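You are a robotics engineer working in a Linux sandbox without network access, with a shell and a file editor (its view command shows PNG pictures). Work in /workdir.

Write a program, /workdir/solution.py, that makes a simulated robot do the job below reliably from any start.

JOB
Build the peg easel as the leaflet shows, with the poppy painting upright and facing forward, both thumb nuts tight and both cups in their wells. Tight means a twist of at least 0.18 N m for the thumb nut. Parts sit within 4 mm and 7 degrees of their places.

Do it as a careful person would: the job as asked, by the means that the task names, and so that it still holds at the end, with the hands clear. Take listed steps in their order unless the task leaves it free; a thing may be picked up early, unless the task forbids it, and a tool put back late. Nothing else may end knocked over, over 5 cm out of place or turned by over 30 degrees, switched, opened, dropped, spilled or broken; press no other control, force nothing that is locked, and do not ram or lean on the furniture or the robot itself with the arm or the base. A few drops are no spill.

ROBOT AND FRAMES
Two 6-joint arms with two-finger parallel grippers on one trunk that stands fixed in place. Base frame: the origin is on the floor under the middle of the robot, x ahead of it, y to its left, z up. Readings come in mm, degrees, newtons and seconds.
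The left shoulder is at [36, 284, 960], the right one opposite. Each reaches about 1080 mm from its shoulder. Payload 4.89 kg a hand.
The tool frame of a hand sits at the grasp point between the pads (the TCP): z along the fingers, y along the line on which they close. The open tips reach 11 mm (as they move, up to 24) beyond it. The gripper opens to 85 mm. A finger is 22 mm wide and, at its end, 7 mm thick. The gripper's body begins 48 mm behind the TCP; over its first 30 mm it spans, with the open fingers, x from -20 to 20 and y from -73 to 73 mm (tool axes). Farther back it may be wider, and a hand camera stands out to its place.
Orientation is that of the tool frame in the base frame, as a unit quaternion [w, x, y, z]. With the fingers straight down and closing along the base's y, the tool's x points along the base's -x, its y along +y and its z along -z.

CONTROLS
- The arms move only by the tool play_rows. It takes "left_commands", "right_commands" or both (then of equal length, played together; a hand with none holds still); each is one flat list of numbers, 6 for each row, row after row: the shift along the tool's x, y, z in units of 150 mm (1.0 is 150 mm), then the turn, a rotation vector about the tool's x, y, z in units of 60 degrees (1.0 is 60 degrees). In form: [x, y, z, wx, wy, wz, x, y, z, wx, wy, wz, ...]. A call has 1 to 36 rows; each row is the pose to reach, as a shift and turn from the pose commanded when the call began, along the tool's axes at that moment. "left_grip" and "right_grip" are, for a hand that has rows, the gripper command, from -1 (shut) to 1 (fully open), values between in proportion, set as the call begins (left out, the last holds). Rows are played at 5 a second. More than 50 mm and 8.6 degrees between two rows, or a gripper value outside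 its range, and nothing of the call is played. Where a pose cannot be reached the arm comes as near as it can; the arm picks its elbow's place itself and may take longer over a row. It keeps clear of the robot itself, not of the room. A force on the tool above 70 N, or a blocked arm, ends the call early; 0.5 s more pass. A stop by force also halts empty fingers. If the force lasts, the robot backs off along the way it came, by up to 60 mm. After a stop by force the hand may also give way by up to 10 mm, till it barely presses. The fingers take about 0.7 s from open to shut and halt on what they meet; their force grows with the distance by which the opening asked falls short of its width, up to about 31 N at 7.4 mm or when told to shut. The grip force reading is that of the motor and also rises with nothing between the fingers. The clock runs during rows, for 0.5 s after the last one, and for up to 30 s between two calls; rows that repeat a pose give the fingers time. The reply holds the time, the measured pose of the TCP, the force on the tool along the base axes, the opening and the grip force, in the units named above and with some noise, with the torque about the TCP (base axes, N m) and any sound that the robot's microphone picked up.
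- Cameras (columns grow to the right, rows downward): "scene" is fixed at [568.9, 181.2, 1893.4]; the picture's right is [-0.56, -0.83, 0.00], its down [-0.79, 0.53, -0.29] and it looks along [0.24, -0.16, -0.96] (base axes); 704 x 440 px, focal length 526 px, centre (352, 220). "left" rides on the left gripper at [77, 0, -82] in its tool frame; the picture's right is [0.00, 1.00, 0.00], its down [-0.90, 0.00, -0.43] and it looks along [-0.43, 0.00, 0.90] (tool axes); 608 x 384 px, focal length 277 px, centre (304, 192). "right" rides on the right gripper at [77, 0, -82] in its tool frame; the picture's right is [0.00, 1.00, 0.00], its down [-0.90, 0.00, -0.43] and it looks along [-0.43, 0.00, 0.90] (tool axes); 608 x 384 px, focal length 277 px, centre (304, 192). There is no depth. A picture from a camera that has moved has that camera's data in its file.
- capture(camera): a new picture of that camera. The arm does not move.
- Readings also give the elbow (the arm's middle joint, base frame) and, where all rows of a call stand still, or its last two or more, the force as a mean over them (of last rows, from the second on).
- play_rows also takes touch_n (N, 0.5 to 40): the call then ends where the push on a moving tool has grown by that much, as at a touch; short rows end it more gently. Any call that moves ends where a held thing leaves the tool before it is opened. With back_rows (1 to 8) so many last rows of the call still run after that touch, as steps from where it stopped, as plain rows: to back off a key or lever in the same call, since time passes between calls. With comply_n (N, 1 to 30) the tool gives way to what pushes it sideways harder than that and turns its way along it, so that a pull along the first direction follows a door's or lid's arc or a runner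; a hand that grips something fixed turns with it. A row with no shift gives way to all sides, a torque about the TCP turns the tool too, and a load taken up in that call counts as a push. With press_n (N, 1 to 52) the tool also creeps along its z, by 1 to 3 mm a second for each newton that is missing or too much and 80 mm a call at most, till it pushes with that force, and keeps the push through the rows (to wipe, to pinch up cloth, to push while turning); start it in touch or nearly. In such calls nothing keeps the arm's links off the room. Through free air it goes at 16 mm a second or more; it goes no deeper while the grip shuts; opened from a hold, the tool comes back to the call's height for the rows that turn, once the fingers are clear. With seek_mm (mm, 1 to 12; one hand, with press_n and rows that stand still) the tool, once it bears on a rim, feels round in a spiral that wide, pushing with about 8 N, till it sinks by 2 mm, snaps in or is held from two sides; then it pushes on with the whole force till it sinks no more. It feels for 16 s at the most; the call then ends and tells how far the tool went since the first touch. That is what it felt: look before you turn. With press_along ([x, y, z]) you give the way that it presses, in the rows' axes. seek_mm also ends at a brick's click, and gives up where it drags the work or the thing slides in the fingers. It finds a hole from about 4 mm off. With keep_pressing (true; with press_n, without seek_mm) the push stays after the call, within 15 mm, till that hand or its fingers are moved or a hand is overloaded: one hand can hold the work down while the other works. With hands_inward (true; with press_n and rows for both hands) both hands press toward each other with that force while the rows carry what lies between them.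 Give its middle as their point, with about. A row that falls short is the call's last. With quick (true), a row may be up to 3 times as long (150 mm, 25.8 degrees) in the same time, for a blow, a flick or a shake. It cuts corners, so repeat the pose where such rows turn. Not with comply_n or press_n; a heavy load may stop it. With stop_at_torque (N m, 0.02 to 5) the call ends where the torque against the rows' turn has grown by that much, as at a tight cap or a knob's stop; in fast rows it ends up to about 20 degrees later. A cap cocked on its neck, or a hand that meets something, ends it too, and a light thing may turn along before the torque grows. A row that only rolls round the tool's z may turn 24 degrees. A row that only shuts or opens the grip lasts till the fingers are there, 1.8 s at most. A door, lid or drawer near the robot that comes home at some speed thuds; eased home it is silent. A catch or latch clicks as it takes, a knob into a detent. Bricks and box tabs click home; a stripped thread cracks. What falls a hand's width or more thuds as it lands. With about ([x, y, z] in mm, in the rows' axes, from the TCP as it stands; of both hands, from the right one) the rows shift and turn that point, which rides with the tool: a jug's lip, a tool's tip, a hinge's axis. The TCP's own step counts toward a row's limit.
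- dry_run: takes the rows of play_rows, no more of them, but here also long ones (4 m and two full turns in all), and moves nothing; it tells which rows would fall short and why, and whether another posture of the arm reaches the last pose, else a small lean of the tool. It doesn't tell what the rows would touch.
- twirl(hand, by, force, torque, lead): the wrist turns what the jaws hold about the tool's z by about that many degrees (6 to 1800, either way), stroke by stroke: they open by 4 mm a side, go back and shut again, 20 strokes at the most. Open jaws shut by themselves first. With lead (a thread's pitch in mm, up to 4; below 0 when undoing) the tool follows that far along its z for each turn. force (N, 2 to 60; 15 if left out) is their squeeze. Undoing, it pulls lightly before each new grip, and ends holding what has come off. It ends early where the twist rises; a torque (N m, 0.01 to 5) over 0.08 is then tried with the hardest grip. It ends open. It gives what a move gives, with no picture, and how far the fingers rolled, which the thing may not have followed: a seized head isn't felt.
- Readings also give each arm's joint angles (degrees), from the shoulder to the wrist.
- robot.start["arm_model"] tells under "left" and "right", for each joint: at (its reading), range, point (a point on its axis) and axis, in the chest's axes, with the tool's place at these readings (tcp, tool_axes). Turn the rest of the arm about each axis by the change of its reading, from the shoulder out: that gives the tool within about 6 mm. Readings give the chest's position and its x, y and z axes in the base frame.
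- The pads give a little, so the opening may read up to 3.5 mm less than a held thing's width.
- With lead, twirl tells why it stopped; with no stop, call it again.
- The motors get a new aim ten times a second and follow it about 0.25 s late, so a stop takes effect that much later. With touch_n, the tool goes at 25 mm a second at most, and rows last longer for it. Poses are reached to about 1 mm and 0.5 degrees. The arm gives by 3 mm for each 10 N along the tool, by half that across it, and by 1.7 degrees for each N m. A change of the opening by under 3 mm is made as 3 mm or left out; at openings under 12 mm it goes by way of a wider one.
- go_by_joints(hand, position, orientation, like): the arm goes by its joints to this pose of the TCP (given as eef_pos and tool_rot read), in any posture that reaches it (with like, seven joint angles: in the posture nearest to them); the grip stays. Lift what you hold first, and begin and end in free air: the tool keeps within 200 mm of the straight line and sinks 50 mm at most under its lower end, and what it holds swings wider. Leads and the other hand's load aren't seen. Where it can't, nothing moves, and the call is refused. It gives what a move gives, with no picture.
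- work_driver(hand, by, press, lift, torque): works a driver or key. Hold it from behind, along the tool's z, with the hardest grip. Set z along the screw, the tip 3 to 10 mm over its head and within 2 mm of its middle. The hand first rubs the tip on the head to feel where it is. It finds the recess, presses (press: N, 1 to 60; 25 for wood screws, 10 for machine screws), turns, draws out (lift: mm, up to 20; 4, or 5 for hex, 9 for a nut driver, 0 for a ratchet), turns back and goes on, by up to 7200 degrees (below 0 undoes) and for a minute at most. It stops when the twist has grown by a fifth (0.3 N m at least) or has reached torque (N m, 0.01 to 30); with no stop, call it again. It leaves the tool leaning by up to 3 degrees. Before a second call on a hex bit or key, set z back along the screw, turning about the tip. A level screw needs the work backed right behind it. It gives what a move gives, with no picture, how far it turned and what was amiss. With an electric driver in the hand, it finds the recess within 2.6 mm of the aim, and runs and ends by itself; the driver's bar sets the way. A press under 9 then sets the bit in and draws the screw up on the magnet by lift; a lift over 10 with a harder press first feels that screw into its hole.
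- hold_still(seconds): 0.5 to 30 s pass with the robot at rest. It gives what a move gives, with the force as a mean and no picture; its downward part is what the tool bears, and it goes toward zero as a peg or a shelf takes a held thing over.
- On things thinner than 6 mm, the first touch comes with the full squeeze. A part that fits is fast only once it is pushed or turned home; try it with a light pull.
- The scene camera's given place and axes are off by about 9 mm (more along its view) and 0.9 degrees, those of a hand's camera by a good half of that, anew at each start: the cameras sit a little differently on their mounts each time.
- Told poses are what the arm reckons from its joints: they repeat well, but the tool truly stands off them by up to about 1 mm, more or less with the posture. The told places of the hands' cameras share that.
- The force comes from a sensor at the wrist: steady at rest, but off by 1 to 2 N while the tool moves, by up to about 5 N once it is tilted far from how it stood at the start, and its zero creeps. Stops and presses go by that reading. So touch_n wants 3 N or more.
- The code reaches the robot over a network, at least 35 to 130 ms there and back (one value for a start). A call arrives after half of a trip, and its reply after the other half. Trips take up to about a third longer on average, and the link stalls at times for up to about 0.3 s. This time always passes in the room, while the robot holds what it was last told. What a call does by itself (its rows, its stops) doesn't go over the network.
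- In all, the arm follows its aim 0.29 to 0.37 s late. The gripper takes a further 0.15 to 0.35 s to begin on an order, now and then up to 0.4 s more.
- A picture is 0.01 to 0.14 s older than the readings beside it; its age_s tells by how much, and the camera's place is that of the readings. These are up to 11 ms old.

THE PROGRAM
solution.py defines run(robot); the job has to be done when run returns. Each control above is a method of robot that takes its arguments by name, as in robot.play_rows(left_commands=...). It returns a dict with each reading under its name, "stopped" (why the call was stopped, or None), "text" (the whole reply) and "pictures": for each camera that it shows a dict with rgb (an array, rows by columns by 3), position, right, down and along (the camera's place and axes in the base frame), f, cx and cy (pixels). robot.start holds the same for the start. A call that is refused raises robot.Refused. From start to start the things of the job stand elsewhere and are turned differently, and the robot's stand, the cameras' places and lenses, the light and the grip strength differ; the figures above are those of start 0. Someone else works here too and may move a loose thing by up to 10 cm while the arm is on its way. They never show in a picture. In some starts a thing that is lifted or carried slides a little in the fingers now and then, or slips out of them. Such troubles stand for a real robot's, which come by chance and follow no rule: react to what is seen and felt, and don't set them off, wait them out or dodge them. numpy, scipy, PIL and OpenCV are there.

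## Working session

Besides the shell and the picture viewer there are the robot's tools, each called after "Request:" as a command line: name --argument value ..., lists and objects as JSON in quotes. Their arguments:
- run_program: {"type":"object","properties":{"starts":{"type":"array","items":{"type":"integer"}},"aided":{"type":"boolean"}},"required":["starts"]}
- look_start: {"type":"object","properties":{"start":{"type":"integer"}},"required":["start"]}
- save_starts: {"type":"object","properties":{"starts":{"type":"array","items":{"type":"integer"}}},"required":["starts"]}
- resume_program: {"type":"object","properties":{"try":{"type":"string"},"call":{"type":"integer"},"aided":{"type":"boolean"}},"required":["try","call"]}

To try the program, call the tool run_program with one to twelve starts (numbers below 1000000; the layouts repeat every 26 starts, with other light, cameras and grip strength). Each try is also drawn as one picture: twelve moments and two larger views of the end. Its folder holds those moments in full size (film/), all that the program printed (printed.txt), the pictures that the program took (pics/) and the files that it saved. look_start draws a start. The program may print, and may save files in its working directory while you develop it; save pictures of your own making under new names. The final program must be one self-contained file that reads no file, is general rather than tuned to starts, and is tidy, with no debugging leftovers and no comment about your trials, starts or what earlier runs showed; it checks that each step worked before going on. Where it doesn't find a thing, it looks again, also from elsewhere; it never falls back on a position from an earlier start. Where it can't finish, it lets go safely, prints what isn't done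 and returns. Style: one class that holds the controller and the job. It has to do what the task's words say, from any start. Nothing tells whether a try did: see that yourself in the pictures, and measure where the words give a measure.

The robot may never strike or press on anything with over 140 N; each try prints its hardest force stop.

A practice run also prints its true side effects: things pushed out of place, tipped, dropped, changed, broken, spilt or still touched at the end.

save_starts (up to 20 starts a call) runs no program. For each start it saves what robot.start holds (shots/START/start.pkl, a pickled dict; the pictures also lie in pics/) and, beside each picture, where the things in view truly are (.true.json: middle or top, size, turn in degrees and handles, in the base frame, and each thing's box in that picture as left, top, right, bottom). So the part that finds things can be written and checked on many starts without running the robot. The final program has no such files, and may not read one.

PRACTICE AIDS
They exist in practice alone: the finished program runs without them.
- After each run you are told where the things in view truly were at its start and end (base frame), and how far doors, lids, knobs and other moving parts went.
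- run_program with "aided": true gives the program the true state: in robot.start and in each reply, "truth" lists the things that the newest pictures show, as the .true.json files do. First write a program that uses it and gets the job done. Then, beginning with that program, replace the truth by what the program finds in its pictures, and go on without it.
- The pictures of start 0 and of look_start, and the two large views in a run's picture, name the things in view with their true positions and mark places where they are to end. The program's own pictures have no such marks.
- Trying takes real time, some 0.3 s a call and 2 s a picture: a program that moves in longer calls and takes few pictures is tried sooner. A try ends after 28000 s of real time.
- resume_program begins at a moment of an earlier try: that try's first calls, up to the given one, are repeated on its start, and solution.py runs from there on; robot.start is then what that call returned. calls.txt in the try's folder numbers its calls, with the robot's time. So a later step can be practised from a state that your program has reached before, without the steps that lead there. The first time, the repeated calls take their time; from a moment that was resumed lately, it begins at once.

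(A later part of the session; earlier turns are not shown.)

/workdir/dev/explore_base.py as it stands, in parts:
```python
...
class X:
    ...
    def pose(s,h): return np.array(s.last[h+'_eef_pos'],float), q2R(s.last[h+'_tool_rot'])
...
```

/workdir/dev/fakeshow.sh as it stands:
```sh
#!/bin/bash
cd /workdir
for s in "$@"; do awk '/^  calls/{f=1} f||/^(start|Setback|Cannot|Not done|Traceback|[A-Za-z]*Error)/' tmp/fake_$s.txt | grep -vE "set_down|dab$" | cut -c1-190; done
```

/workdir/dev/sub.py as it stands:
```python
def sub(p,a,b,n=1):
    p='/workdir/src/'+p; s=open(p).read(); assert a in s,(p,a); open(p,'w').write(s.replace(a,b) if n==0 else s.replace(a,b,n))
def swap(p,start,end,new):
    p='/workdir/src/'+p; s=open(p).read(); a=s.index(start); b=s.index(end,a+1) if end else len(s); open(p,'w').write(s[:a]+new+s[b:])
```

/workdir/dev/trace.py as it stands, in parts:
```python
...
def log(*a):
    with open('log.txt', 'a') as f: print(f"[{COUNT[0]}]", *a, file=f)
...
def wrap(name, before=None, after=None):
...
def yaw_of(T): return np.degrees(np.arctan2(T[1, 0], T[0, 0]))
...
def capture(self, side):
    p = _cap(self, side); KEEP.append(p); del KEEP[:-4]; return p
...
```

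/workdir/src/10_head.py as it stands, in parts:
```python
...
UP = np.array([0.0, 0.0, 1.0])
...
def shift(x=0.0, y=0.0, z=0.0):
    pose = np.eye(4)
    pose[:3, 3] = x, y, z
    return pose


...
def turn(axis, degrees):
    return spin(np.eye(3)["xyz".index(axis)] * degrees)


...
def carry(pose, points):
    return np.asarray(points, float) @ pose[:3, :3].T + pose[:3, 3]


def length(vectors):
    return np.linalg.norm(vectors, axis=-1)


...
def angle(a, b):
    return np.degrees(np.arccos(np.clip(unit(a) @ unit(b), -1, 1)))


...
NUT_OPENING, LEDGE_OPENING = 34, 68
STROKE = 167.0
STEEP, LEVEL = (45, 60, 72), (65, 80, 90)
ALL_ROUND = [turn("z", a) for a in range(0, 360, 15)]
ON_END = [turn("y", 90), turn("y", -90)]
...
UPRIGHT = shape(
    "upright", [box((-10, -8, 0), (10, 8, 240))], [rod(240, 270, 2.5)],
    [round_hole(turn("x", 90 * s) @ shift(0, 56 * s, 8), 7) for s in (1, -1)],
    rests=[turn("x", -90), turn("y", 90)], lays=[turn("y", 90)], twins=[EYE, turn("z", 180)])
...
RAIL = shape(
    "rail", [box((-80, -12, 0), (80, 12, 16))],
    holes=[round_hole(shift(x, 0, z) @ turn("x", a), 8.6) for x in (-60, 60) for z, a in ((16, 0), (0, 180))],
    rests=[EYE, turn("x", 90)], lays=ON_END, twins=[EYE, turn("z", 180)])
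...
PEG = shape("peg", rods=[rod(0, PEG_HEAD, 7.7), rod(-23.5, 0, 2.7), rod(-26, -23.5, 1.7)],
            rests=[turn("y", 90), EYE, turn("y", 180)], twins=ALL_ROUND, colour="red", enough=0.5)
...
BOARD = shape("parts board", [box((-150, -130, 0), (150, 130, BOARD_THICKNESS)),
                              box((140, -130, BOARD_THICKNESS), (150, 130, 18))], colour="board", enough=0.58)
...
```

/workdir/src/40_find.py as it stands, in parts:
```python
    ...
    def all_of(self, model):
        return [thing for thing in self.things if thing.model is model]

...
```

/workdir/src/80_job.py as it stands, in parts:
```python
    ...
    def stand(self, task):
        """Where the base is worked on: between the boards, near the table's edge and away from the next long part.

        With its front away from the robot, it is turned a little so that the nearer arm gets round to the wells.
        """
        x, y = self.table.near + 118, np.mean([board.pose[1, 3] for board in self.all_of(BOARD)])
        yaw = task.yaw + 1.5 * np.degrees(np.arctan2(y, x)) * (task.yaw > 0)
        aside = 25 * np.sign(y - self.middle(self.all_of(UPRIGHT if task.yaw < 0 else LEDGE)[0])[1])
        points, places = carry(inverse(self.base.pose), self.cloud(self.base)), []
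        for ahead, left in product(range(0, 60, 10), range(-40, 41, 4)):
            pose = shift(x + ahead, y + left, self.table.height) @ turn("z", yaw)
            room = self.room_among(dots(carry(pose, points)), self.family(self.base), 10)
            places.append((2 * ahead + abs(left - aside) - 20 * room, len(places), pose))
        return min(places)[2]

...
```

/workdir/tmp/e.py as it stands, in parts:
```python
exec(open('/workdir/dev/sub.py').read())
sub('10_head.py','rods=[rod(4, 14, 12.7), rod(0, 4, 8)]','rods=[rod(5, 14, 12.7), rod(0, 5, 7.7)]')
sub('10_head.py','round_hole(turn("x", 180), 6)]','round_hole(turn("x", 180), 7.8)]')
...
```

```bash
cd /workdir; export OMP_NUM_THREADS=1 OPENBLAS_NUM_THREADS=1; python3 - <<'E'
exec(open('dev/sub.py').read())
sub('80_job.py',"""        x, y = self.table.near + 118, np.mean([board.pose[1, 3] for board in self.all_of(BOARD)])
""","""        x = np.clip(EASY_REACH, self.table.near + 118, self.table.near + 148)
        y = np.mean([board.pose[1, 3] for board in self.all_of(BOARD)])
""")
sub('10_head.py',"STROKE = 167.0\n","STROKE = 167.0\nEASY_REACH = 800.0\n")
E
cat >> dev/trace.py <<'E'
LATEST = []
wrap('capture', after=lambda b, r, s: LATEST.append(b.reading.get('truth', [])) or LATEST.__delitem__(slice(0, -3)))
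NAME_OF = {'base': 'easel base', 'upright': 'easel upright', 'ledge': 'canvas ledge', 'holder': 'top canvas holder', 'rail': 'head rail', 'painting': 'poppy field painting', 'peg': 'easel peg', 'nut': 'thumb nut', 'cup': 'dipper cup'}
def verdict(b, r):
    if not b.base: return
    log('OWN base', b.base.pose[:2, 3], round(yaw_of(b.base.pose), 1), 'fast', [t.fast for t in b.tasks[8:10]])
    T = list(b.robot.capture(camera='scene').get('truth', [])) + [t for L in LATEST[::-1] for t in L]
    if not T: return
    q = next(t for t in T if t['name'] == 'easel base'); B = shift(*q['centre'][:2], 740) @ turn('z', q['yaw']); out = []; ok = True
    for task in b.tasks:
        P = B @ task.seat; c = carry(P, task.model.middle); C = [t for t in T if t['name'] == NAME_OF[task.model.name]]
        t = min(C, key=lambda t: length(c - t['centre']) // 15) if C else None
        if t is None or length(c - t['centre']) > 40: out.append(task.model.name + ' UNSEEN'); ok &= task.model is PEG; continue
        d, tilt = length(c - t['centre']), abs(t['tilt'] - angle(P[:3, 2], UP))
        yaw = 0 if task.model.round else abs((t['yaw'] - q['yaw'] + 180) % 360 - 180)
        if task.model is UPRIGHT or task.model is RAIL: yaw = min(yaw, 180 - yaw)
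        good = d < 4 and tilt < 7 and yaw < 7; ok &= good
        out.append(f"{task.model.name[:3]} {d:.1f}" + ('' if good else f" BAD tilt {tilt:.0f} yaw {yaw:.0f}"))
    log('VERDICT', 'OK' if ok else 'FAILED', ' | '.join(out))
wrap('run', after=verdict)
E
cat > dev/sum.sh <<'E'
#!/bin/bash
# sum.sh TRY : short account of each start of a try
cd /workdir
for d in $(ls -d runs/$1_start* | sort -t t -k3 -n); do echo "## $d"; grep -E "SETBACK|END|VERDICT|FIND|DRAG|GONE|not home|Cannot|Not done|Traceback|ERROR" $d/log.txt | grep -v "PRINT Setback" | cut -c1-${2:-150} | awk '!s[substr($0,index($0,"]"))]++' | head -${3:-12}; done
E
chmod +x dev/sum.sh; (timeout 500 python3 dev/fake.py 0 9 > tmp/fake_a.txt 2>&1 &  timeout 500 python3 dev/fake.py 4 22 > tmp/fake_b.txt 2>&1; wait); cat tmp/fake_a.txt tmp/fake_b.txt | grep -v set_down | cut -c1-160; dev/fakeshow.sh 24 25; dev/build.sh dev/trace.py
```

```text
start 0
The easel is built.
  calls 689 pics 188 rows 4493 72s 
     grasp left nut 3.7 open 40 z [-0.42  0.   -0.91] DETOUR 3
start 9
The easel is built.
  calls 676 pics 182 rows 4403 79s
start 4
The easel is built.
  calls 678 pics 184 rows 4454 70s
start 22
The easel is built.
  calls 707 pics 188 rows 4612 94s 
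     grasp left peg 8.9 open 30 z [-1.  0. -0.] DETOUR 3 
start 24
  calls 722 pics 190 rows 4783 88s 
     grasp left nut 5.4 open 40 z [-0.71  0.   -0.71] DETOUR 3
start 25
  calls 716 pics 190 rows 4721 90s 
     grasp left peg 16.7 open 22 z [-0.94  0.   -0.34] DETOUR 3 
2427 solution.py
```

Request:
run_program --starts '[35,36,37,38,39,40,41,42,43,44,45,46]' --aided true

```text
start 35: the program ran to its end; ended at 2030 s after 981 calls; force stops 0; side effects: none; picture: runs/035_start35/film.png
truly, at the start (base frame, mm): easel base middle [847.0, -71.0, 770.0], turned -91.0 degrees; easel upright middle [813.0, 155.0, 754.0], turned -90.0 degrees; easel peg middle [896.0, 334.0, 762.0], turned -146.0 degrees; dipper cup middle [705.0, 220.0, 761.0], turned -90.0 degrees; easel upright middle [813.0, 99.0, 754.0], turned -90.0 degrees; easel peg middle [893.0, 247.0, 754.0], turned -87.0 degrees; dipper cup middle [683.0, -320.0, 761.0], turned 179.0 degrees; canvas ledge middle [792.0, -252.0, 760.0], turned -1.0 degrees; poppy field painting middle [790.0, -436.0, 811.0], turned 179.0 degrees; top canvas holder middle [836.0, -342.0, 757.0], turned -1.0 degrees; head rail middle [650.0, 272.0, 752.0], turned 82.0 degrees; thumb nut middle [823.0, 253.0, 753.0], turned -112.0 degrees; thumb nut middle [843.0, 341.0, 747.0], turned -82.0 degrees; ledge parts board middle [791.0, -341.0, 753.0], turned -91.0 degrees
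truly, at the end (base frame, mm): easel base middle [759.0, -62.0, 770.0], turned 81.0 degrees; easel upright middle [733.0, 2.0, 892.0], turned 81.0 degrees; dipper cup middle [843.0, -29.0, 775.0], turned 156.0 degrees; easel upright middle [715.0, -116.0, 892.0], turned 81.0 degrees; dipper cup middle [829.0, -118.0, 775.0], turned 125.0 degrees; canvas ledge middle [746.0, -60.0, 838.0], turned 81.0 degrees; poppy field painting middle [737.0, -60.0, 908.0], turned 81.0 degrees; top canvas holder middle [718.0, -56.0, 973.0], turned 81.0 degrees; head rail middle [700.0, -54.0, 1002.0], turned -99.0 degrees; thumb nut middle [690.0, -112.0, 1017.0], turned 117.0 degrees; thumb nut middle [707.0, 6.0, 1017.0], turned 76.0 degrees; ledge parts board middle [791.0, -341.0, 753.0], turned -91.0 degrees
Setback: the holder has left the fingers.
Setback: the left arm was stopped: stopped in row 20 (left hand): the held thing left the tool; the commanded pose is now the measured one.
The easel is built.

start 36: the program ran to its end; ended at 2420 s after 1081 calls; force stops 0; side effects: none; picture: runs/035_start36/film.png
truly, at the start (base frame, mm): easel base middle [876.0, -24.0, 770.0], turned -4.0 degrees; easel upright middle [863.0, 205.0, 754.0], turned -90.0 degrees; easel peg middle [824.0, 331.0, 754.0], turned -88.0 degrees; dipper cup middle [713.0, 259.0, 761.0], turned -78.0 degrees; easel upright middle [863.0, 149.0, 754.0], turned -90.0 degrees; easel peg middle [883.0, 391.0, 762.0], turned 128.0 degrees; dipper cup middle [721.0, -272.0, 761.0], turned 81.0 degrees; canvas ledge middle [859.0, -198.0, 760.0], turned 2.0 degrees; poppy field painting middle [864.0, -382.0, 811.0], turned -178.0 degrees; top canvas holder middle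 [906.0, -287.0, 757.0], turned 2.0 degrees; head rail middle [900.0, 265.0, 754.0], turned 0.0 degrees; thumb nut middle [968.0, 384.0, 747.0], turned -79.0 degrees; thumb nut middle [760.0, 382.0, 750.0], turned 139.0 degrees; ledge parts board middle [861.0, -287.0, 753.0], turned -88.0 degrees
truly, at the end (base frame, mm): easel base middle [799.0, -4.0, 770.0], turned 88.0 degrees; easel upright middle [766.0, 57.0, 892.0], turned 88.0 degrees; dipper cup middle [876.0, -53.0, 775.0], turned -4.0 degrees; easel upright middle [762.0, -63.0, 892.0], turned 87.0 degrees; dipper cup middle [879.0, 37.0, 775.0], turned -112.0 degrees; canvas ledge middle [786.0, -4.0, 838.0], turned 88.0 degrees; poppy field painting middle [777.0, -5.0, 908.0], turned 88.0 degrees; top canvas holder middle [758.0, -3.0, 973.0], turned 88.0 degrees; head rail middle [739.0, -3.0, 1002.0], turned -92.0 degrees; thumb nut middle [740.0, 57.0, 1017.0], turned 49.0 degrees; thumb nut middle [736.0, -62.0, 1017.0], turned -63.0 degrees
Setback: the right arm was stopped: stopped in row 6 (right hand): the held thing left the tool; the commanded pose is now the measured one.
Setback: the left arm was stopped: stopped in row 11 (left hand): the held thing left the tool; the commanded pose is now the measured one.
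Setback: the nut cannot be brought into a fit grasp.
Setback: the cup has left the fingers.
The easel is built.

start 37: the program ran to its end; ended at 1886 s after 923 calls; force stops 0; side effects: none; picture: runs/035_start37/film.png
truly, at the start (base frame, mm): easel base middle [832.0, -27.0, 770.0], turned -90.0 degrees; easel upright middle [813.0, 205.0, 754.0], turned -90.0 degrees; easel peg middle [870.0, 305.0, 754.0], turned -79.0 degrees; dipper cup middle [690.0, 269.0, 761.0], turned -143.0 degrees; easel upright middle [813.0, 149.0, 754.0], turned -90.0 degrees; easel peg middle [845.0, 368.0, 754.0], turned -111.0 degrees; dipper cup middle [692.0, -294.0, 761.0], turned 56.0 degrees; canvas ledge middle [781.0, -213.0, 760.0], turned 6.0 degrees; poppy field painting middle [800.0, -396.0, 811.0], turned -174.0 degrees; top canvas holder middle [835.0, -298.0, 757.0], turned 6.0 degrees; head rail middle [850.0, 265.0, 754.0], turned 0.0 degrees; thumb nut middle [702.0, 327.0, 753.0], turned -106.0 degrees; thumb nut middle [915.0, 383.0, 750.0], turned -51.0 degrees; upright parts board middle [810.0, 245.0, 758.0], turned -90.0 degrees; ledge parts board middle [790.0, -301.0, 753.0], turned -84.0 degrees
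truly, at the end (base frame, mm): easel base middle [761.0, -10.0, 770.0], turned 87.0 degrees; easel upright middle [728.0, 51.0, 892.0], turned 86.0 degrees; dipper cup middle [841.0, 30.0, 775.0], turned 109.0 degrees; easel upright middle [721.0, -68.0, 892.0], turned 87.0 degrees; dipper cup middle [837.0, -60.0, 775.0], turned 22.0 degrees; canvas ledge middle [747.0, -9.0, 838.0], turned 87.0 degrees; poppy field painting middle [738.0, -9.0, 908.0], turned 87.0 degrees; top canvas holder middle [718.0, -8.0, 973.0], turned 87.0 degrees; head rail middle [700.0, -7.0, 1002.0], turned -93.0 degrees; thumb nut middle [695.0, -66.0, 1017.0], turned 72.0 degrees; thumb nut middle [702.0, 53.0, 1017.0], turned 111.0 degrees; ledge parts board middle [790.0, -301.0, 753.0], turned -84.0 degrees
Setback: the upright is no longer where it was.
The easel is built.

start 38: the program ran to its end; ended at 1905 s after 916 calls; force stops 0; side effects: none; picture: runs/035_start38/film.png
truly, at the start (base frame, mm): easel base middle [876.0, -131.0, 770.0], turned 9.0 degrees; easel upright middle [926.0, 102.0, 754.0], turned -87.0 degrees; easel peg middle [920.0, 219.0, 754.0], turned -106.0 degrees; dipper cup middle [815.0, 162.0, 761.0], turned -87.0 degrees; easel upright middle [929.0, 46.0, 754.0], turned -87.0 degrees; easel peg middle [780.0, 203.0, 754.0], turned 103.0 degrees; dipper cup middle [784.0, -401.0, 761.0], turned 95.0 degrees; canvas ledge middle [920.0, -313.0, 760.0], turned 1.0 degrees; poppy field painting middle [924.0, -497.0, 811.0], turned -179.0 degrees; top canvas holder middle [920.0, -397.0, 757.0], turned -1.0 degrees; head rail middle [960.0, 164.0, 754.0], turned 3.0 degrees; thumb nut middle [797.0, 261.0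, 753.0], turned 3.0 degrees; thumb nut middle [927.0, 279.0, 750.0], turned 69.0 degrees; upright parts board middle [921.0, 142.0, 758.0], turned -87.0 degrees; ledge parts board middle [922.0, -402.0, 753.0], turned -89.0 degrees
truly, at the end (base frame, mm): easel base middle [825.0, -120.0, 770.0], turned 77.0 degrees; easel upright middle [778.0, -171.0, 892.0], turned 76.0 degrees; dipper cup middle [912.0, -94.0, 775.0], turned 11.0 degrees; easel upright middle [804.0, -54.0, 892.0], turned 76.0 degrees; dipper cup middle [892.0, -181.0, 775.0], turned 51.0 degrees; canvas ledge middle [813.0, -117.0, 838.0], turned 77.0 degrees; poppy field painting middle [804.0, -115.0, 908.0], turned 77.0 degrees; top canvas holder middle [785.0, -111.0, 973.0], turned 77.0 degrees; head rail middle [767.0, -107.0, 1002.0], turned -103.0 degrees; thumb nut middle [753.0, -165.0, 1017.0], turned 12.0 degrees; thumb nut middle [779.0, -48.0, 1017.0], turned -132.0 degrees
Setback: the left arm was stopped: stopped in row 6 (left hand): the held thing left the tool; the commanded pose is now the measured one.
The easel is built.

start 39: the program ran to its end; ended at 1727 s after 844 calls; force stops 0; side effects: none; picture: runs/035_start39/film.png
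truly, at the start (base frame, mm): easel base middle [830.0, 65.0, 770.0], turned -85.0 degrees; easel upright middle [813.0, 305.0, 754.0], turned -90.0 degrees; easel peg middle [732.0, 390.0, 754.0], turned -36.0 degrees; dipper cup middle [649.0, 430.0, 759.0], turned 38.0 degrees; easel upright middle [813.0, 249.0, 754.0], turned -90.0 degrees; easel peg middle [710.0, 473.0, 754.0], turned -17.0 degrees; dipper cup middle [661.0, -168.0, 761.0], turned -178.0 degrees; canvas ledge middle [804.0, -114.0, 760.0], turned -1.0 degrees; poppy field painting middle [800.0, -298.0, 811.0], turned 179.0 degrees; top canvas holder middle [847.0, -205.0, 757.0], turned -1.0 degrees; head rail middle [850.0, 365.0, 754.0], turned 0.0 degrees; thumb nut middle [820.0, 429.0, 753.0], turned -176.0 degrees; thumb nut middle [858.0, 491.0, 747.0], turned 138.0 degrees; ledge parts board middle [802.0, -203.0, 753.0], turned -91.0 degrees; upright parts board middle [810.0, 345.0, 758.0], turned -90.0 degrees
truly, at the end (base frame, mm): easel base middle [759.0, 92.0, 770.0], turned 99.0 degrees; easel upright middle [714.0, 145.0, 892.0], turned 99.0 degrees; dipper cup middle [843.0, 60.0, 775.0], turned 78.0 degrees; dipper cup middle [829.0, 148.0, 775.0], turned 85.0 degrees; canvas ledge middle [745.0, 89.0, 838.0], turned 99.0 degrees; poppy field painting middle [736.0, 88.0, 908.0], turned 99.0 degrees; top canvas holder middle [717.0, 85.0, 973.0], turned 99.0 degrees; head rail middle [698.0, 82.0, 1002.0], turned -81.0 degrees; thumb nut middle [706.0, 23.0, 1017.0], turned 63.0 degrees; thumb nut middle [687.0, 141.0, 1017.0], turned -43.0 degrees
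The easel is built.

start 40: the program ran to its end; ended at 254 s after 106 calls; force stops 0; side effects: none; picture: runs/035_start40/film.png
truly, at the start (base frame, mm): easel base middle [880.0, -30.0, 770.0], turned 83.0 degrees; easel upright middle [863.0, 205.0, 754.0], turned -90.0 degrees; easel peg middle [751.0, 393.0, 762.0], turned -162.0 degrees; dipper cup middle [779.0, 271.0, 761.0], turned 105.0 degrees; easel upright middle [863.0, 149.0, 754.0], turned -90.0 degrees; easel peg middle [797.0, 391.0, 762.0], turned -82.0 degrees; dipper cup middle [799.0, -326.0, 761.0], turned -92.0 degrees; canvas ledge middle [868.0, -214.0, 760.0], turned 1.0 degrees; poppy field painting middle [871.0, -398.0, 811.0], turned -179.0 degrees; top canvas holder middle [715.0, -173.0, 755.0], turned 93.0 degrees; head rail middle [900.0, 265.0, 754.0], turned 0.0 degrees; thumb nut middle [905.0, 385.0, 747.0], turned 151.0 degrees; thumb nut middle [968.0, 380.0, 751.0], turned 90.0 degrees; upright parts board middle [860.0, 245.0, 758.0], turned -90.0 degrees; ledge parts board middle [869.0, -303.0, 753.0], turned -89.0 degrees
truly, at the end (base frame, mm): easel base middle [880.0, -30.0, 770.0], turned 83.0 degrees; easel upright middle [863.0, 205.0, 754.0], turned -90.0 degrees; easel peg middle [751.0, 393.0, 762.0], turned -162.0 degrees; dipper cup middle [779.0, 271.0, 761.0], turned 105.0 degrees; easel upright middle [863.0, 149.0, 754.0], turned -90.0 degrees; easel peg middle [797.0, 391.0, 762.0], turned -82.0 degrees; dipper cup middle [799.0, -326.0, 761.0], turned -92.0 degrees; canvas ledge middle [868.0, -214.0, 760.0], turned 1.0 degrees; poppy field painting middle [871.0, -398.0, 811.0], turned -179.0 degrees; top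 canvas holder middle [715.0, -173.0, 755.0], turned 93.0 degrees; head rail middle [900.0, 265.0, 754.0], turned 0.0 degrees; thumb nut middle [905.0, 385.0, 747.0], turned 151.0 degrees; thumb nut middle [968.0, 380.0, 751.0], turned 90.0 degrees
Setback: the base cannot be carried to its place.
Setback: the base cannot be carried to its place.
Setback: the base cannot be carried to its place.
Setback: the base cannot be carried to its place.
Setback: the base cannot be carried to its place.
Setback: the base cannot be carried to its place.
Setback: the base cannot be carried to its place.
Setback: the base cannot be carried to its place.
Cannot go on: too many setbacks.
Not done: upright, upright, peg, peg, ledge, painting, holder, rail, nut, nut, cup, cup

start 41: the program ran to its end; ended at 2077 s after 986 calls; force stops 0; side effects: none; picture: runs/035_start41/film.png
truly, at the start (base frame, mm): easel base middle [811.0, -126.0, 770.0], turned -92.0 degrees; easel upright middle [813.0, 105.0, 754.0], turned -90.0 degrees; easel peg middle [761.0, 366.0, 748.0], turned 89.0 degrees; dipper cup middle [653.0, 212.0, 759.0], turned 34.0 degrees; easel upright middle [813.0, 49.0, 754.0], turned -90.0 degrees; easel peg middle [877.0, 283.0, 762.0], turned -165.0 degrees; dipper cup middle [668.0, -422.0, 759.0], turned -154.0 degrees; canvas ledge middle [835.0, -309.0, 760.0], turned -3.0 degrees; poppy field painting middle [824.0, -492.0, 811.0], turned 177.0 degrees; top canvas holder middle [874.0, -401.0, 757.0], turned -3.0 degrees; head rail middle [850.0, 165.0, 754.0], turned 0.0 degrees; thumb nut middle [797.0, 283.0, 747.0], turned -31.0 degrees; thumb nut middle [712.0, 294.0, 747.0], turned 57.0 degrees; ledge parts board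 middle [829.0, -398.0, 753.0], turned -93.0 degrees; upright parts board middle [810.0, 145.0, 758.0], turned -90.0 degrees
truly, at the end (base frame, mm): easel base middle [757.0, -119.0, 770.0], turned 76.0 degrees; easel upright middle [737.0, -52.0, 892.0], turned 75.0 degrees; dipper cup middle [844.0, -93.0, 775.0], turned -11.0 degrees; easel upright middle [709.0, -169.0, 892.0], turned 76.0 degrees; dipper cup middle [823.0, -181.0, 775.0], turned 166.0 degrees; canvas ledge middle [744.0, -116.0, 838.0], turned 76.0 degrees; poppy field painting middle [736.0, -113.0, 908.0], turned 77.0 degrees; top canvas holder middle [717.0, -109.0, 973.0], turned 76.0 degrees; head rail middle [699.0, -105.0, 1002.0], turned -104.0 degrees; thumb nut middle [684.0, -163.0, 1017.0], turned 167.0 degrees; thumb nut middle [712.0, -46.0, 1017.0], turned -102.0 degrees
Setback: the holder has left the fingers.
Setback: the left arm was stopped: stopped in row 17 (left hand): the held thing left the tool; the commanded pose is now the measured one.
Setback: the fingers missed the nut.
Setback: the left arm was stopped: stopped in row 15 (left hand): the held thing left the tool; the commanded pose is now the measured one.
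The easel is built.

start 42: the program ran to its end; ended at 1847 s after 952 calls; force stops 0; side effects: none; picture: runs/035_start42/film.png
truly, at the start (base frame, mm): easel base middle [919.0, -130.0, 770.0], turned -90.0 degrees; easel upright middle [913.0, 105.0, 754.0], turned -90.0 degrees; easel peg middle [764.0, 290.0, 762.0], turned -35.0 degrees; dipper cup middle [805.0, 170.0, 761.0], turned -90.0 degrees; easel upright middle [913.0, 49.0, 754.0], turned -90.0 degrees; easel peg middle [889.0, 287.0, 762.0], turned 15.0 degrees; dipper cup middle [765.0, -309.0, 759.0], turned 117.0 degrees; canvas ledge middle [922.0, -303.0, 760.0], turned 3.0 degrees; poppy field painting middle [931.0, -487.0, 811.0], turned -177.0 degrees; top canvas holder middle [971.0, -391.0, 757.0], turned 3.0 degrees; head rail middle [950.0, 165.0, 754.0], turned 0.0 degrees; thumb nut middle [809.0, 222.0, 753.0], turned -52.0 degrees; thumb nut middle [952.0, 293.0, 747.0], turned -143.0 degrees
truly, at the end (base frame, mm): easel base middle [828.0, -117.0, 770.0], turned 77.0 degrees; easel upright middle [780.0, -167.0, 892.0], turned 76.0 degrees; dipper cup middle [914.0, -91.0, 775.0], turned 4.0 degrees; easel upright middle [807.0, -50.0, 892.0], turned 76.0 degrees; dipper cup middle [894.0, -178.0, 775.0], turned 58.0 degrees; canvas ledge middle [815.0, -113.0, 838.0], turned 77.0 degrees; poppy field painting middle [807.0, -111.0, 908.0], turned 77.0 degrees; top canvas holder middle [788.0, -108.0, 973.0], turned 77.0 degrees; head rail middle [770.0, -103.0, 1002.0], turned -103.0 degrees; thumb nut middle [755.0, -161.0, 1017.0], turned -89.0 degrees; thumb nut middle [782.0, -44.0, 1017.0], turned 17.0 degrees
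Setback: the rail is no longer where it was.
The easel is built.

start 43: the program ran to its end; ended at 1810 s after 846 calls; force stops 0; side effects: none; picture: runs/035_start43/film.png
truly, at the start (base frame, mm): easel base middle [779.0, -72.0, 770.0], turned -93.0 degrees; easel upright middle [813.0, 155.0, 754.0], turned -90.0 degrees; easel peg middle [686.0, 268.0, 754.0], turned -18.0 degrees; dipper cup middle [705.0, 220.0, 761.0], turned -90.0 degrees; easel upright middle [813.0, 99.0, 754.0], turned -90.0 degrees; easel peg middle [771.0, 278.0, 754.0], turned -131.0 degrees; dipper cup middle [685.0, -361.0, 761.0], turned -54.0 degrees; canvas ledge middle [740.0, -248.0, 760.0], turned 172.0 degrees; poppy field painting middle [810.0, -450.0, 811.0], turned -180.0 degrees; top canvas holder middle [809.0, -340.0, 757.0], turned 3.0 degrees; head rail middle [850.0, 215.0, 754.0], turned 0.0 degrees; thumb nut middle [679.0, 339.0, 747.0], turned -85.0 degrees; thumb nut middle [865.0, 340.0, 747.0], turned -43.0 degrees; ledge parts board middle [810.0, -355.0, 753.0], turned -90.0 degrees; upright parts board middle [810.0, 195.0, 758.0], turned -90.0 degrees
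truly, at the end (base frame, mm): easel base middle [758.0, -59.0, 770.0], turned 81.0 degrees; easel upright middle [732.0, 6.0, 892.0], turned 81.0 degrees; dipper cup middle [843.0, -26.0, 775.0], turned 156.0 degrees; easel upright middle [714.0, -112.0, 892.0], turned 81.0 degrees; dipper cup middle [829.0, -115.0, 775.0], turned -93.0 degrees; canvas ledge middle [745.0, -57.0, 838.0], turned 81.0 degrees; poppy field painting middle [736.0, -55.0, 908.0], turned 81.0 degrees; top canvas holder middle [717.0, -53.0, 973.0], turned 81.0 degrees; head rail middle [698.0, -50.0, 1002.0], turned -99.0 degrees; thumb nut middle [705.0, 9.0, 1017.0], turned 82.0 degrees; thumb nut middle [688.0, -108.0, 1017.0], turned 108.0 degrees; ledge parts board middle [810.0, -355.0, 753.0], turned -90.0 degrees
Setback: the fingers missed the upright.
The easel is built.

start 44: the program ran to its end; ended at 1863 s after 913 calls; force stops 0; side effects: none; picture: runs/035_start44/film.png
truly, at the start (base frame, mm): easel base middle [929.0, -140.0, 770.0], turned 7.0 degrees; easel upright middle [913.0, 105.0, 754.0], turned -90.0 degrees; easel peg middle [771.0, 232.0, 754.0], turned 118.0 degrees; dipper cup middle [764.0, 165.0, 761.0], turned 94.0 degrees; easel upright middle [913.0, 49.0, 754.0], turned -90.0 degrees; easel peg middle [926.0, 210.0, 754.0], turned 174.0 degrees; dipper cup middle [802.0, -384.0, 761.0], turned -114.0 degrees; canvas ledge middle [910.0, -316.0, 760.0], turned 0.0 degrees; poppy field painting middle [910.0, -500.0, 811.0], turned 180.0 degrees; top canvas holder middle [955.0, -406.0, 757.0], turned 0.0 degrees; head rail middle [950.0, 165.0, 754.0], turned 0.0 degrees; thumb nut middle [787.0, 290.0, 747.0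], turned 28.0 degrees; thumb nut middle [850.0, 237.0, 753.0], turned 79.0 degrees; ledge parts board middle [910.0, -405.0, 753.0], turned -90.0 degrees
truly, at the end (base frame, mm): easel base middle [828.0, -117.0, 770.0], turned 77.0 degrees; easel upright middle [807.0, -51.0, 892.0], turned 76.0 degrees; dipper cup middle [914.0, -91.0, 775.0], turned 128.0 degrees; easel upright middle [780.0, -168.0, 892.0], turned 76.0 degrees; dipper cup middle [894.0, -179.0, 775.0], turned -143.0 degrees; canvas ledge middle [815.0, -115.0, 838.0], turned 77.0 degrees; poppy field painting middle [807.0, -112.0, 908.0], turned 77.0 degrees; top canvas holder middle [788.0, -109.0, 973.0], turned 77.0 degrees; head rail middle [770.0, -105.0, 1002.0], turned -103.0 degrees; thumb nut middle [782.0, -46.0, 1017.0], turned -177.0 degrees; thumb nut middle [755.0, -162.0, 1017.0], turned 173.0 degrees
Setback: the fingers missed the upright.
The easel is built.

start 45: the program ran to its end; ended at 1704 s after 840 calls; force stops 0; side effects: none; picture: runs/035_start45/film.png
truly, at the start (base frame, mm): easel base middle [907.0, -18.0, 770.0], turned -88.0 degrees; easel upright middle [863.0, 205.0, 754.0], turned -90.0 degrees; easel peg middle [719.0, 312.0, 754.0], turned 68.0 degrees; dipper cup middle [701.0, 252.0, 759.0], turned -58.0 degrees; easel upright middle [863.0, 149.0, 754.0], turned -90.0 degrees; easel peg middle [950.0, 374.0, 754.0], turned -13.0 degrees; dipper cup middle [704.0, -225.0, 758.0], turned 159.0 degrees; canvas ledge middle [867.0, -209.0, 760.0], turned -5.0 degrees; poppy field painting middle [852.0, -393.0, 811.0], turned 175.0 degrees; top canvas holder middle [824.0, -300.0, 757.0], turned -177.0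 degrees; head rail middle [897.0, 256.0, 754.0], turned 176.0 degrees; thumb nut middle [873.0, 308.0, 753.0], turned -81.0 degrees; thumb nut middle [754.0, 383.0, 747.0], turned 119.0 degrees; ledge parts board middle [860.0, -298.0, 753.0], turned -95.0 degrees
truly, at the end (base frame, mm): easel base middle [799.0, -3.0, 770.0], turned 85.0 degrees; easel upright middle [768.0, 59.0, 892.0], turned 85.0 degrees; dipper cup middle [881.0, 35.0, 775.0], turned 15.0 degrees; easel upright middle [759.0, -60.0, 892.0], turned 85.0 degrees; dipper cup middle [874.0, -55.0, 775.0], turned 86.0 degrees; canvas ledge middle [786.0, -2.0, 838.0], turned 85.0 degrees; poppy field painting middle [776.0, -1.0, 908.0], turned 85.0 degrees; top canvas holder middle [757.0, 0.0, 973.0], turned 85.0 degrees; head rail middle [738.0, 1.0, 1002.0], turned 85.0 degrees; thumb nut middle [732.0, -58.0, 1017.0], turned 140.0 degrees; thumb nut middle [742.0, 61.0, 1017.0], turned -62.0 degrees
Setback: the fingers met something on their way to the peg.
Setback: the fingers met something on their way to the peg.
The easel is built.

start 46: the program ran to its end; ended at 1660 s after 776 calls; force stops 0; side effects: none; picture: runs/035_start46/film.png
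truly, at the start (base frame, mm): easel base middle [817.0, 32.0, 770.0], turned -93.0 degrees; easel upright middle [813.0, 255.0, 754.0], turned -90.0 degrees; easel peg middle [775.0, 439.0, 762.0], turned 178.0 degrees; dipper cup middle [695.0, 327.0, 761.0], turned -64.0 degrees; easel upright middle [813.0, 199.0, 754.0], turned -90.0 degrees; easel peg middle [843.0, 362.0, 754.0], turned 33.0 degrees; dipper cup middle [650.0, -325.0, 759.0], turned 133.0 degrees; canvas ledge middle [810.0, -166.0, 760.0], turned 0.0 degrees; poppy field painting middle [810.0, -350.0, 811.0], turned 180.0 degrees; top canvas holder middle [855.0, -256.0, 757.0], turned 0.0 degrees; head rail middle [850.0, 315.0, 754.0], turned 0.0 degrees; thumb nut middle [728.0, 432.0, 750.0], turned -176.0 degrees; thumb nut middle [915.0, 455.0, 747.0], turned 34.0 degrees; ledge parts board middle [810.0, -255.0, 753.0], turned -90.0 degrees
truly, at the end (base frame, mm): easel base middle [757.0, 44.0, 770.0], turned 93.0 degrees; easel upright middle [719.0, 101.0, 892.0], turned 92.0 degrees; dipper cup middle [833.0, 92.0, 775.0], turned -31.0 degrees; easel upright middle [725.0, -18.0, 892.0], turned 92.0 degrees; dipper cup middle [838.0, 3.0, 775.0], turned 65.0 degrees; canvas ledge middle [744.0, 43.0, 838.0], turned 93.0 degrees; poppy field painting middle [736.0, 44.0, 908.0], turned 93.0 degrees; top canvas holder middle [716.0, 41.0, 973.0], turned 93.0 degrees; head rail middle [698.0, 40.0, 1002.0], turned -87.0 degrees; thumb nut middle [693.0, 100.0, 1017.0], turned 86.0 degrees; thumb nut middle [699.0, -19.0, 1017.0], turned -7.0 degrees
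Setback: the left arm was stopped: stopped in row 18 (left hand): the held thing left the tool; the commanded pose is now the measured one.
The easel is built.
```

```bash
cd /workdir; dev/sum.sh 035 170 14 | cut -c1-190; wc -l src/*
```

```text
## runs/035_start35
[198] EXAMINED peg like 0.81 height 2.4 miss [1.] lean 2.1 not home
[297] EXAMINED peg like 0.82 height 8.8 miss [0.8] lean 2.4 not home
[476] SETBACK in check_hold : the holder has left the fingers
[489] FIND AGAIN holder [ 835.9 -342.2  751.5] yaw 0.0 tilt 0.0
[561] SETBACK in travel : the left arm was stopped: stopped in row 20 (left hand): the held thing left the tool; the commanded pose is now the measured one
[573] FIND AGAIN rail [738.48 105.78 748.  ] yaw 0.0 tilt 0.0
[741] EXAMINED nut like 0.78 height 5.8 miss [0.4] lean 0.2 not home
[844] EXAMINED nut like 0.81 height 5.6 miss [0.6] lean 2.5 not home
[980] END t 2029.5 real 2550 pics 267
[980] VERDICT OK upr 1.0 | upr 0.3 | peg 1.7 | peg 1.4 | led 0.7 | pai 1.7 | hol 0.6 | rai 1.6 | nut 1.5 | nut 1.0 | cup 0.9 | cup 1.0
## runs/035_start36
[247] EXAMINED peg like 0.82 height 7.5 miss [1.4] lean 3.8 not home
[411] SETBACK in travel : the right arm was stopped: stopped in row 6 (right hand): the held thing left the tool; the commanded pose is now the measured one
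[424] FIND AGAIN holder [ 887.12 -204.78  751.5 ] yaw 0.0 tilt 0.0
[578] EXAMINED nut like 0.84 height 5.5 miss [0.6] lean 2.3 not home
[640] SETBACK in travel : the left arm was stopped: stopped in row 11 (left hand): the held thing left the tool; the commanded pose is now the measured one
[655] FIND AGAIN nut [839.74 404.59 747.  ] yaw 0.0 tilt 0.0
[805] SETBACK in fetch : the nut cannot be brought into a fit grasp
[893] EXAMINED nut like 0.68 height 5.5 miss [0.2] lean 0.7 not home
[956] SETBACK in check_hold : the cup has left the fingers
[971] FIND AGAIN cup [ 720.86 -272.25  755.  ] yaw 0.0 tilt 0.0
[1080] END t 2420.3 real 2963 pics 296
[1080] VERDICT OK upr 0.3 | upr 0.4 | peg 1.2 | peg 0.7 | led 0.7 | pai 2.0 | hol 0.6 | rai 1.8 | nut 0.9 | nut 1.3 | cup 1.3 | cup 1.2
## runs/035_start37
[160] SETBACK in grasp : the upright is no longer where it was
[266] EXAMINED peg like 0.71 height 8.2 miss [1.1] lean 2.8 not home
[360] EXAMINED peg like 0.79 height 8.6 miss [0.5] lean 1.6 not home
[474] FIND AGAIN painting [ 801.2  -395.99  811.14] yaw -174.1 tilt 0.3
[689] EXAMINED nut like 0.84 height 6.1 miss [0.8] lean 2.8 not home
[777] EXAMINED nut like 0.78 height 5.2 miss [1.7] lean 2.7 not home
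[922] END t 1886.0 real 2431 pics 272
[922] VERDICT OK upr 1.3 | upr 1.7 | peg 1.1 | peg 1.4 | led 1.5 | pai 1.8 | hol 1.8 | rai 2.4 | nut 1.3 | nut 0.5 | cup 1.0 | cup 1.1
## runs/035_start38
[83] DRAG upright [925.66 100.91 752.27] yaw -87.3 tilt 90.2 ('left', np.float64(12.0), array([-19.62,   3.9 ,   0.  ]), array([ 0.,  0., -1.]))
[254] EXAMINED peg like 0.82 height 8.8 miss [0.2] lean 3.6 not home
[316] EXAMINED peg like 0.81 height 10.1 miss [0.2] lean 3.0 not home
[633] EXAMINED nut like 0.88 height 6.1 miss [1.] lean 1.7 not home
[693] SETBACK in travel : the left arm was stopped: stopped in row 6 (left hand): the held thing left the tool; the commanded pose is now the measured one
[703] FIND AGAIN nut [807.11  83.1  747.  ] yaw 0.0 tilt 0.0
[762] EXAMINED nut like 0.71 height 6.9 miss [0.2] lean 1.8 not home
[915] END t 1904.5 real 2425 pics 247
[915] VERDICT OK upr 0.5 | upr 0.9 | peg 1.3 | peg 1.3 | led 0.5 | pai 0.6 | hol 0.5 | rai 0.9 | nut 1.8 | nut 0.8 | cup 0.8 | cup 0.4
## runs/035_start39
[239] EXAMINED peg like 0.68 height 8.0 miss [0.6] lean 3.0 not home
[304] EXAMINED peg like 0.85 height 9.2 miss [0.3] lean 1.6 not home
[595] EXAMINED nut like 0.79 height 6.7 miss [0.2] lean 1.2 not home
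[688] EXAMINED nut like 0.85 height 5.9 miss [1.2] lean 0.6 not home
[843] END t 1726.7 real 2297 pics 252
[843] VERDICT OK upr 1.2 | upr 0.7 | peg 0.5 | peg 0.8 | led 1.9 | pai 2.1 | hol 1.4 | rai 3.2 | nut 1.4 | nut 1.7 | cup 0.6 | cup 0.9
## runs/035_start40
[33] SETBACK in move_base : the base cannot be carried to its place
[103] PRINT Cannot go on: too many setbacks.
[105] PRINT Not done: upright, upright, peg, peg, ledge, painting, holder, rail, nut, nut, cup, cup
[105] END t 253.7 real 389 pics 42
[105] VERDICT FAILED upright UNSEEN | upright UNSEEN | peg UNSEEN | peg UNSEEN | ledge UNSEEN | painting UNSEEN | holder UNSEEN | rail UNSEEN | nut UNSEEN | nut UNSEEN | 
## runs/035_start41
[57] FIND AGAIN cup [652.19 212.26 760.17] yaw 1.0 tilt 20.3
[209] EXAMINED peg like 0.79 height 2.8 miss [0.7] lean 2.4 not home
[274] EXAMINED peg like 0.78 height 8.7 miss [0.5] lean 1.5 not home
[444] SETBACK in check_hold : the holder has left the fingers
[458] FIND AGAIN holder [ 874.58 -401.5   751.5 ] yaw 0.0 tilt 0.0
[573] SETBACK in travel : the left arm was stopped: stopped in row 17 (left hand): the held thing left the tool; the commanded pose is now the measured one
[585] FIND AGAIN nut [733.11 127.98 747.  ] yaw 0.0 tilt 0.0
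[607] SETBACK in grasp : the fingers missed the nut
[627] FIND AGAIN cup [651.5  212.39 759.14] yaw -1.6 tilt 20.4
[642] FIND AGAIN cup [650.62 211.07 759.54] yaw -0.4 tilt 20.4
[706] EXAMINED nut like 0.86 height 6.4 miss [0.9] lean 1.8 not home
[765] SETBACK in travel : the left arm was stopped: stopped in row 15 (left hand): the held thing left the tool; the commanded pose is now the measured one
[776] FIND AGAIN nut [728.35 125.23 747.  ] yaw 0.0 tilt 0.0
[835] EXAMINED nut like 0.67 height 6.3 miss [1.3] lean 1.7 not home
## runs/035_start42
[57] DRAG upright [912.76 104.57 753.58] yaw -90.0 tilt 90.4 ('left', np.float64(11.1), array([-19.62,   3.9 ,   0.  ]), array([ 0.,  0., -1.]))
[123] DRAG upright [894.47 107.91 752.68] yaw -90.0 tilt 89.6 ('left', np.float64(10.7), array([-19.44, -29.1 ,   0.  ]), array([ 0.,  0., -1.]))
[141] FIND AGAIN upright [871.29  79.05 755.95] yaw -90.2 tilt 88.7
[355] EXAMINED peg like 0.79 height 3.4 miss [0.8] lean 2.0 not home
[465] FIND AGAIN painting [ 900.47 -488.61  810.01] yaw -177.1 tilt 0.5
[477] FIND AGAIN painting [ 932.08 -488.58  812.88] yaw -177.0 tilt 2.1
[582] SETBACK in grasp : the rail is no longer where it was
[701] EXAMINED nut like 0.88 height 5.3 miss [0.6] lean 0.4 not home
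[792] EXAMINED nut like 0.65 height 6.5 miss [1.2] lean 2.2 not home
[951] END t 1846.2 real 2376 pics 280
[951] VERDICT OK upr 0.7 | upr 0.6 | peg 0.4 | peg 0.4 | led 1.4 | pai 1.3 | hol 0.5 | rai 1.2 | nut 0.9 | nut 1.0 | cup 0.6 | cup 0.6
## runs/035_start43
[113] SETBACK in grasp : the fingers missed the upright
[128] FIND AGAIN upright [815.36 108.85 759.39] yaw -89.7 tilt 87.2
[233] EXAMINED peg like 0.69 height 7.8 miss [0.8] lean 2.6 not home
[299] EXAMINED peg like 0.78 height 10.7 miss [0.9] lean 0.8 not home
[615] EXAMINED nut like 0.74 height 6.0 miss [0.3] lean 0.3 not home
[712] EXAMINED nut like 0.77 height 5.2 miss [1.7] lean 2.7 not home
[845] END t 1809.9 real 2345 pics 236
[845] VERDICT OK upr 0.7 | upr 0.8 | peg 0.8 | peg 1.6 | led 0.7 | pai 1.3 | hol 0.6 | rai 2.1 | nut 0.7 | nut 1.6 | cup 0.9 | cup 0.9
## runs/035_start44
[111] SETBACK in grasp : the fingers missed the upright
[123] FIND AGAIN upright [914.32  43.14 761.29] yaw -88.6 tilt 88.5
[235] EXAMINED peg like 0.72 height 8.0 miss [0.4] lean 3.4 not home
[252] EXAMINED peg like 0.71 height -0.5 miss [3.5] lean 4.8 not home
[346] EXAMINED peg like 0.84 height 9.5 miss [0.6] lean 1.6 not home
[655] EXAMINED nut like 0.88 height 5.3 miss [1.3] lean 3.4 not home
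[758] EXAMINED nut like 0.58 height 7.5 miss [0.8] lean 1.5 not home
[912] END t 1862.8 real 2417 pics 254
[912] VERDICT OK upr 0.5 | upr 0.5 | peg 1.0 | peg 1.0 | led 1.2 | pai 0.6 | hol 1.3 | rai 1.5 | nut 0.8 | nut 1.5 | cup 0.6 | cup 0.6
## runs/035_start45
[185] EXAMINED peg like 0.81 height 7.1 miss [0.8] lean 2.5 not home
[219] SETBACK in grasp : the fingers met something on their way to the peg
[295] EXAMINED peg like 0.84 height 11.0 miss [1.8] lean 6.4 not home
[595] EXAMINED nut like 0.75 height 6.4 miss [0.6] lean 1.8 not home
[688] EXAMINED nut like 0.65 height 7.0 miss [1.] lean 1.3 not home
[839] END t 1704.2 real 2324 pics 244
[839] VERDICT OK upr 1.5 | upr 0.4 | peg 2.3 | peg 2.4 | led 0.6 | pai 1.8 | hol 1.1 | rai 2.8 | nut 0.7 | nut 1.3 | cup 0.8 | cup 0.1
## runs/035_start46
[241] EXAMINED peg like 0.83 height 3.8 miss [1.4] lean 3.9 not home
[512] EXAMINED nut like 0.84 height 6.0 miss [0.6] lean 1.5 not home
[574] SETBACK in travel : the left arm was stopped: stopped in row 18 (left hand): the held thing left the tool; the commanded pose is now the measured one
[586] FIND AGAIN nut [741.33 284.55 747.  ] yaw 0.0 tilt 0.0
[645] EXAMINED nut like 0.71 height 6.8 miss [0.2] lean 3.5 not home
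[775] END t 1660.0 real 2190 pics 222
[775] VERDICT OK upr 1.1 | upr 0.3 | peg 2.3 | peg 1.1 | led 0.7 | pai 1.3 | hol 0.9 | rai 1.1 | nut 0.6 | nut 1.1 | cup 0.3 | cup 1.0
   433 src/10_head.py
   347 src/20_arm.py
   206 src/30_see.py
   239 src/40_find.py
   176 src/50_look.py
   174 src/60_plan.py
   166 src/70_hand.py
   285 src/75_mount.py
   101 src/77_nut.py
   152 src/80_job.py
  2279 total
```

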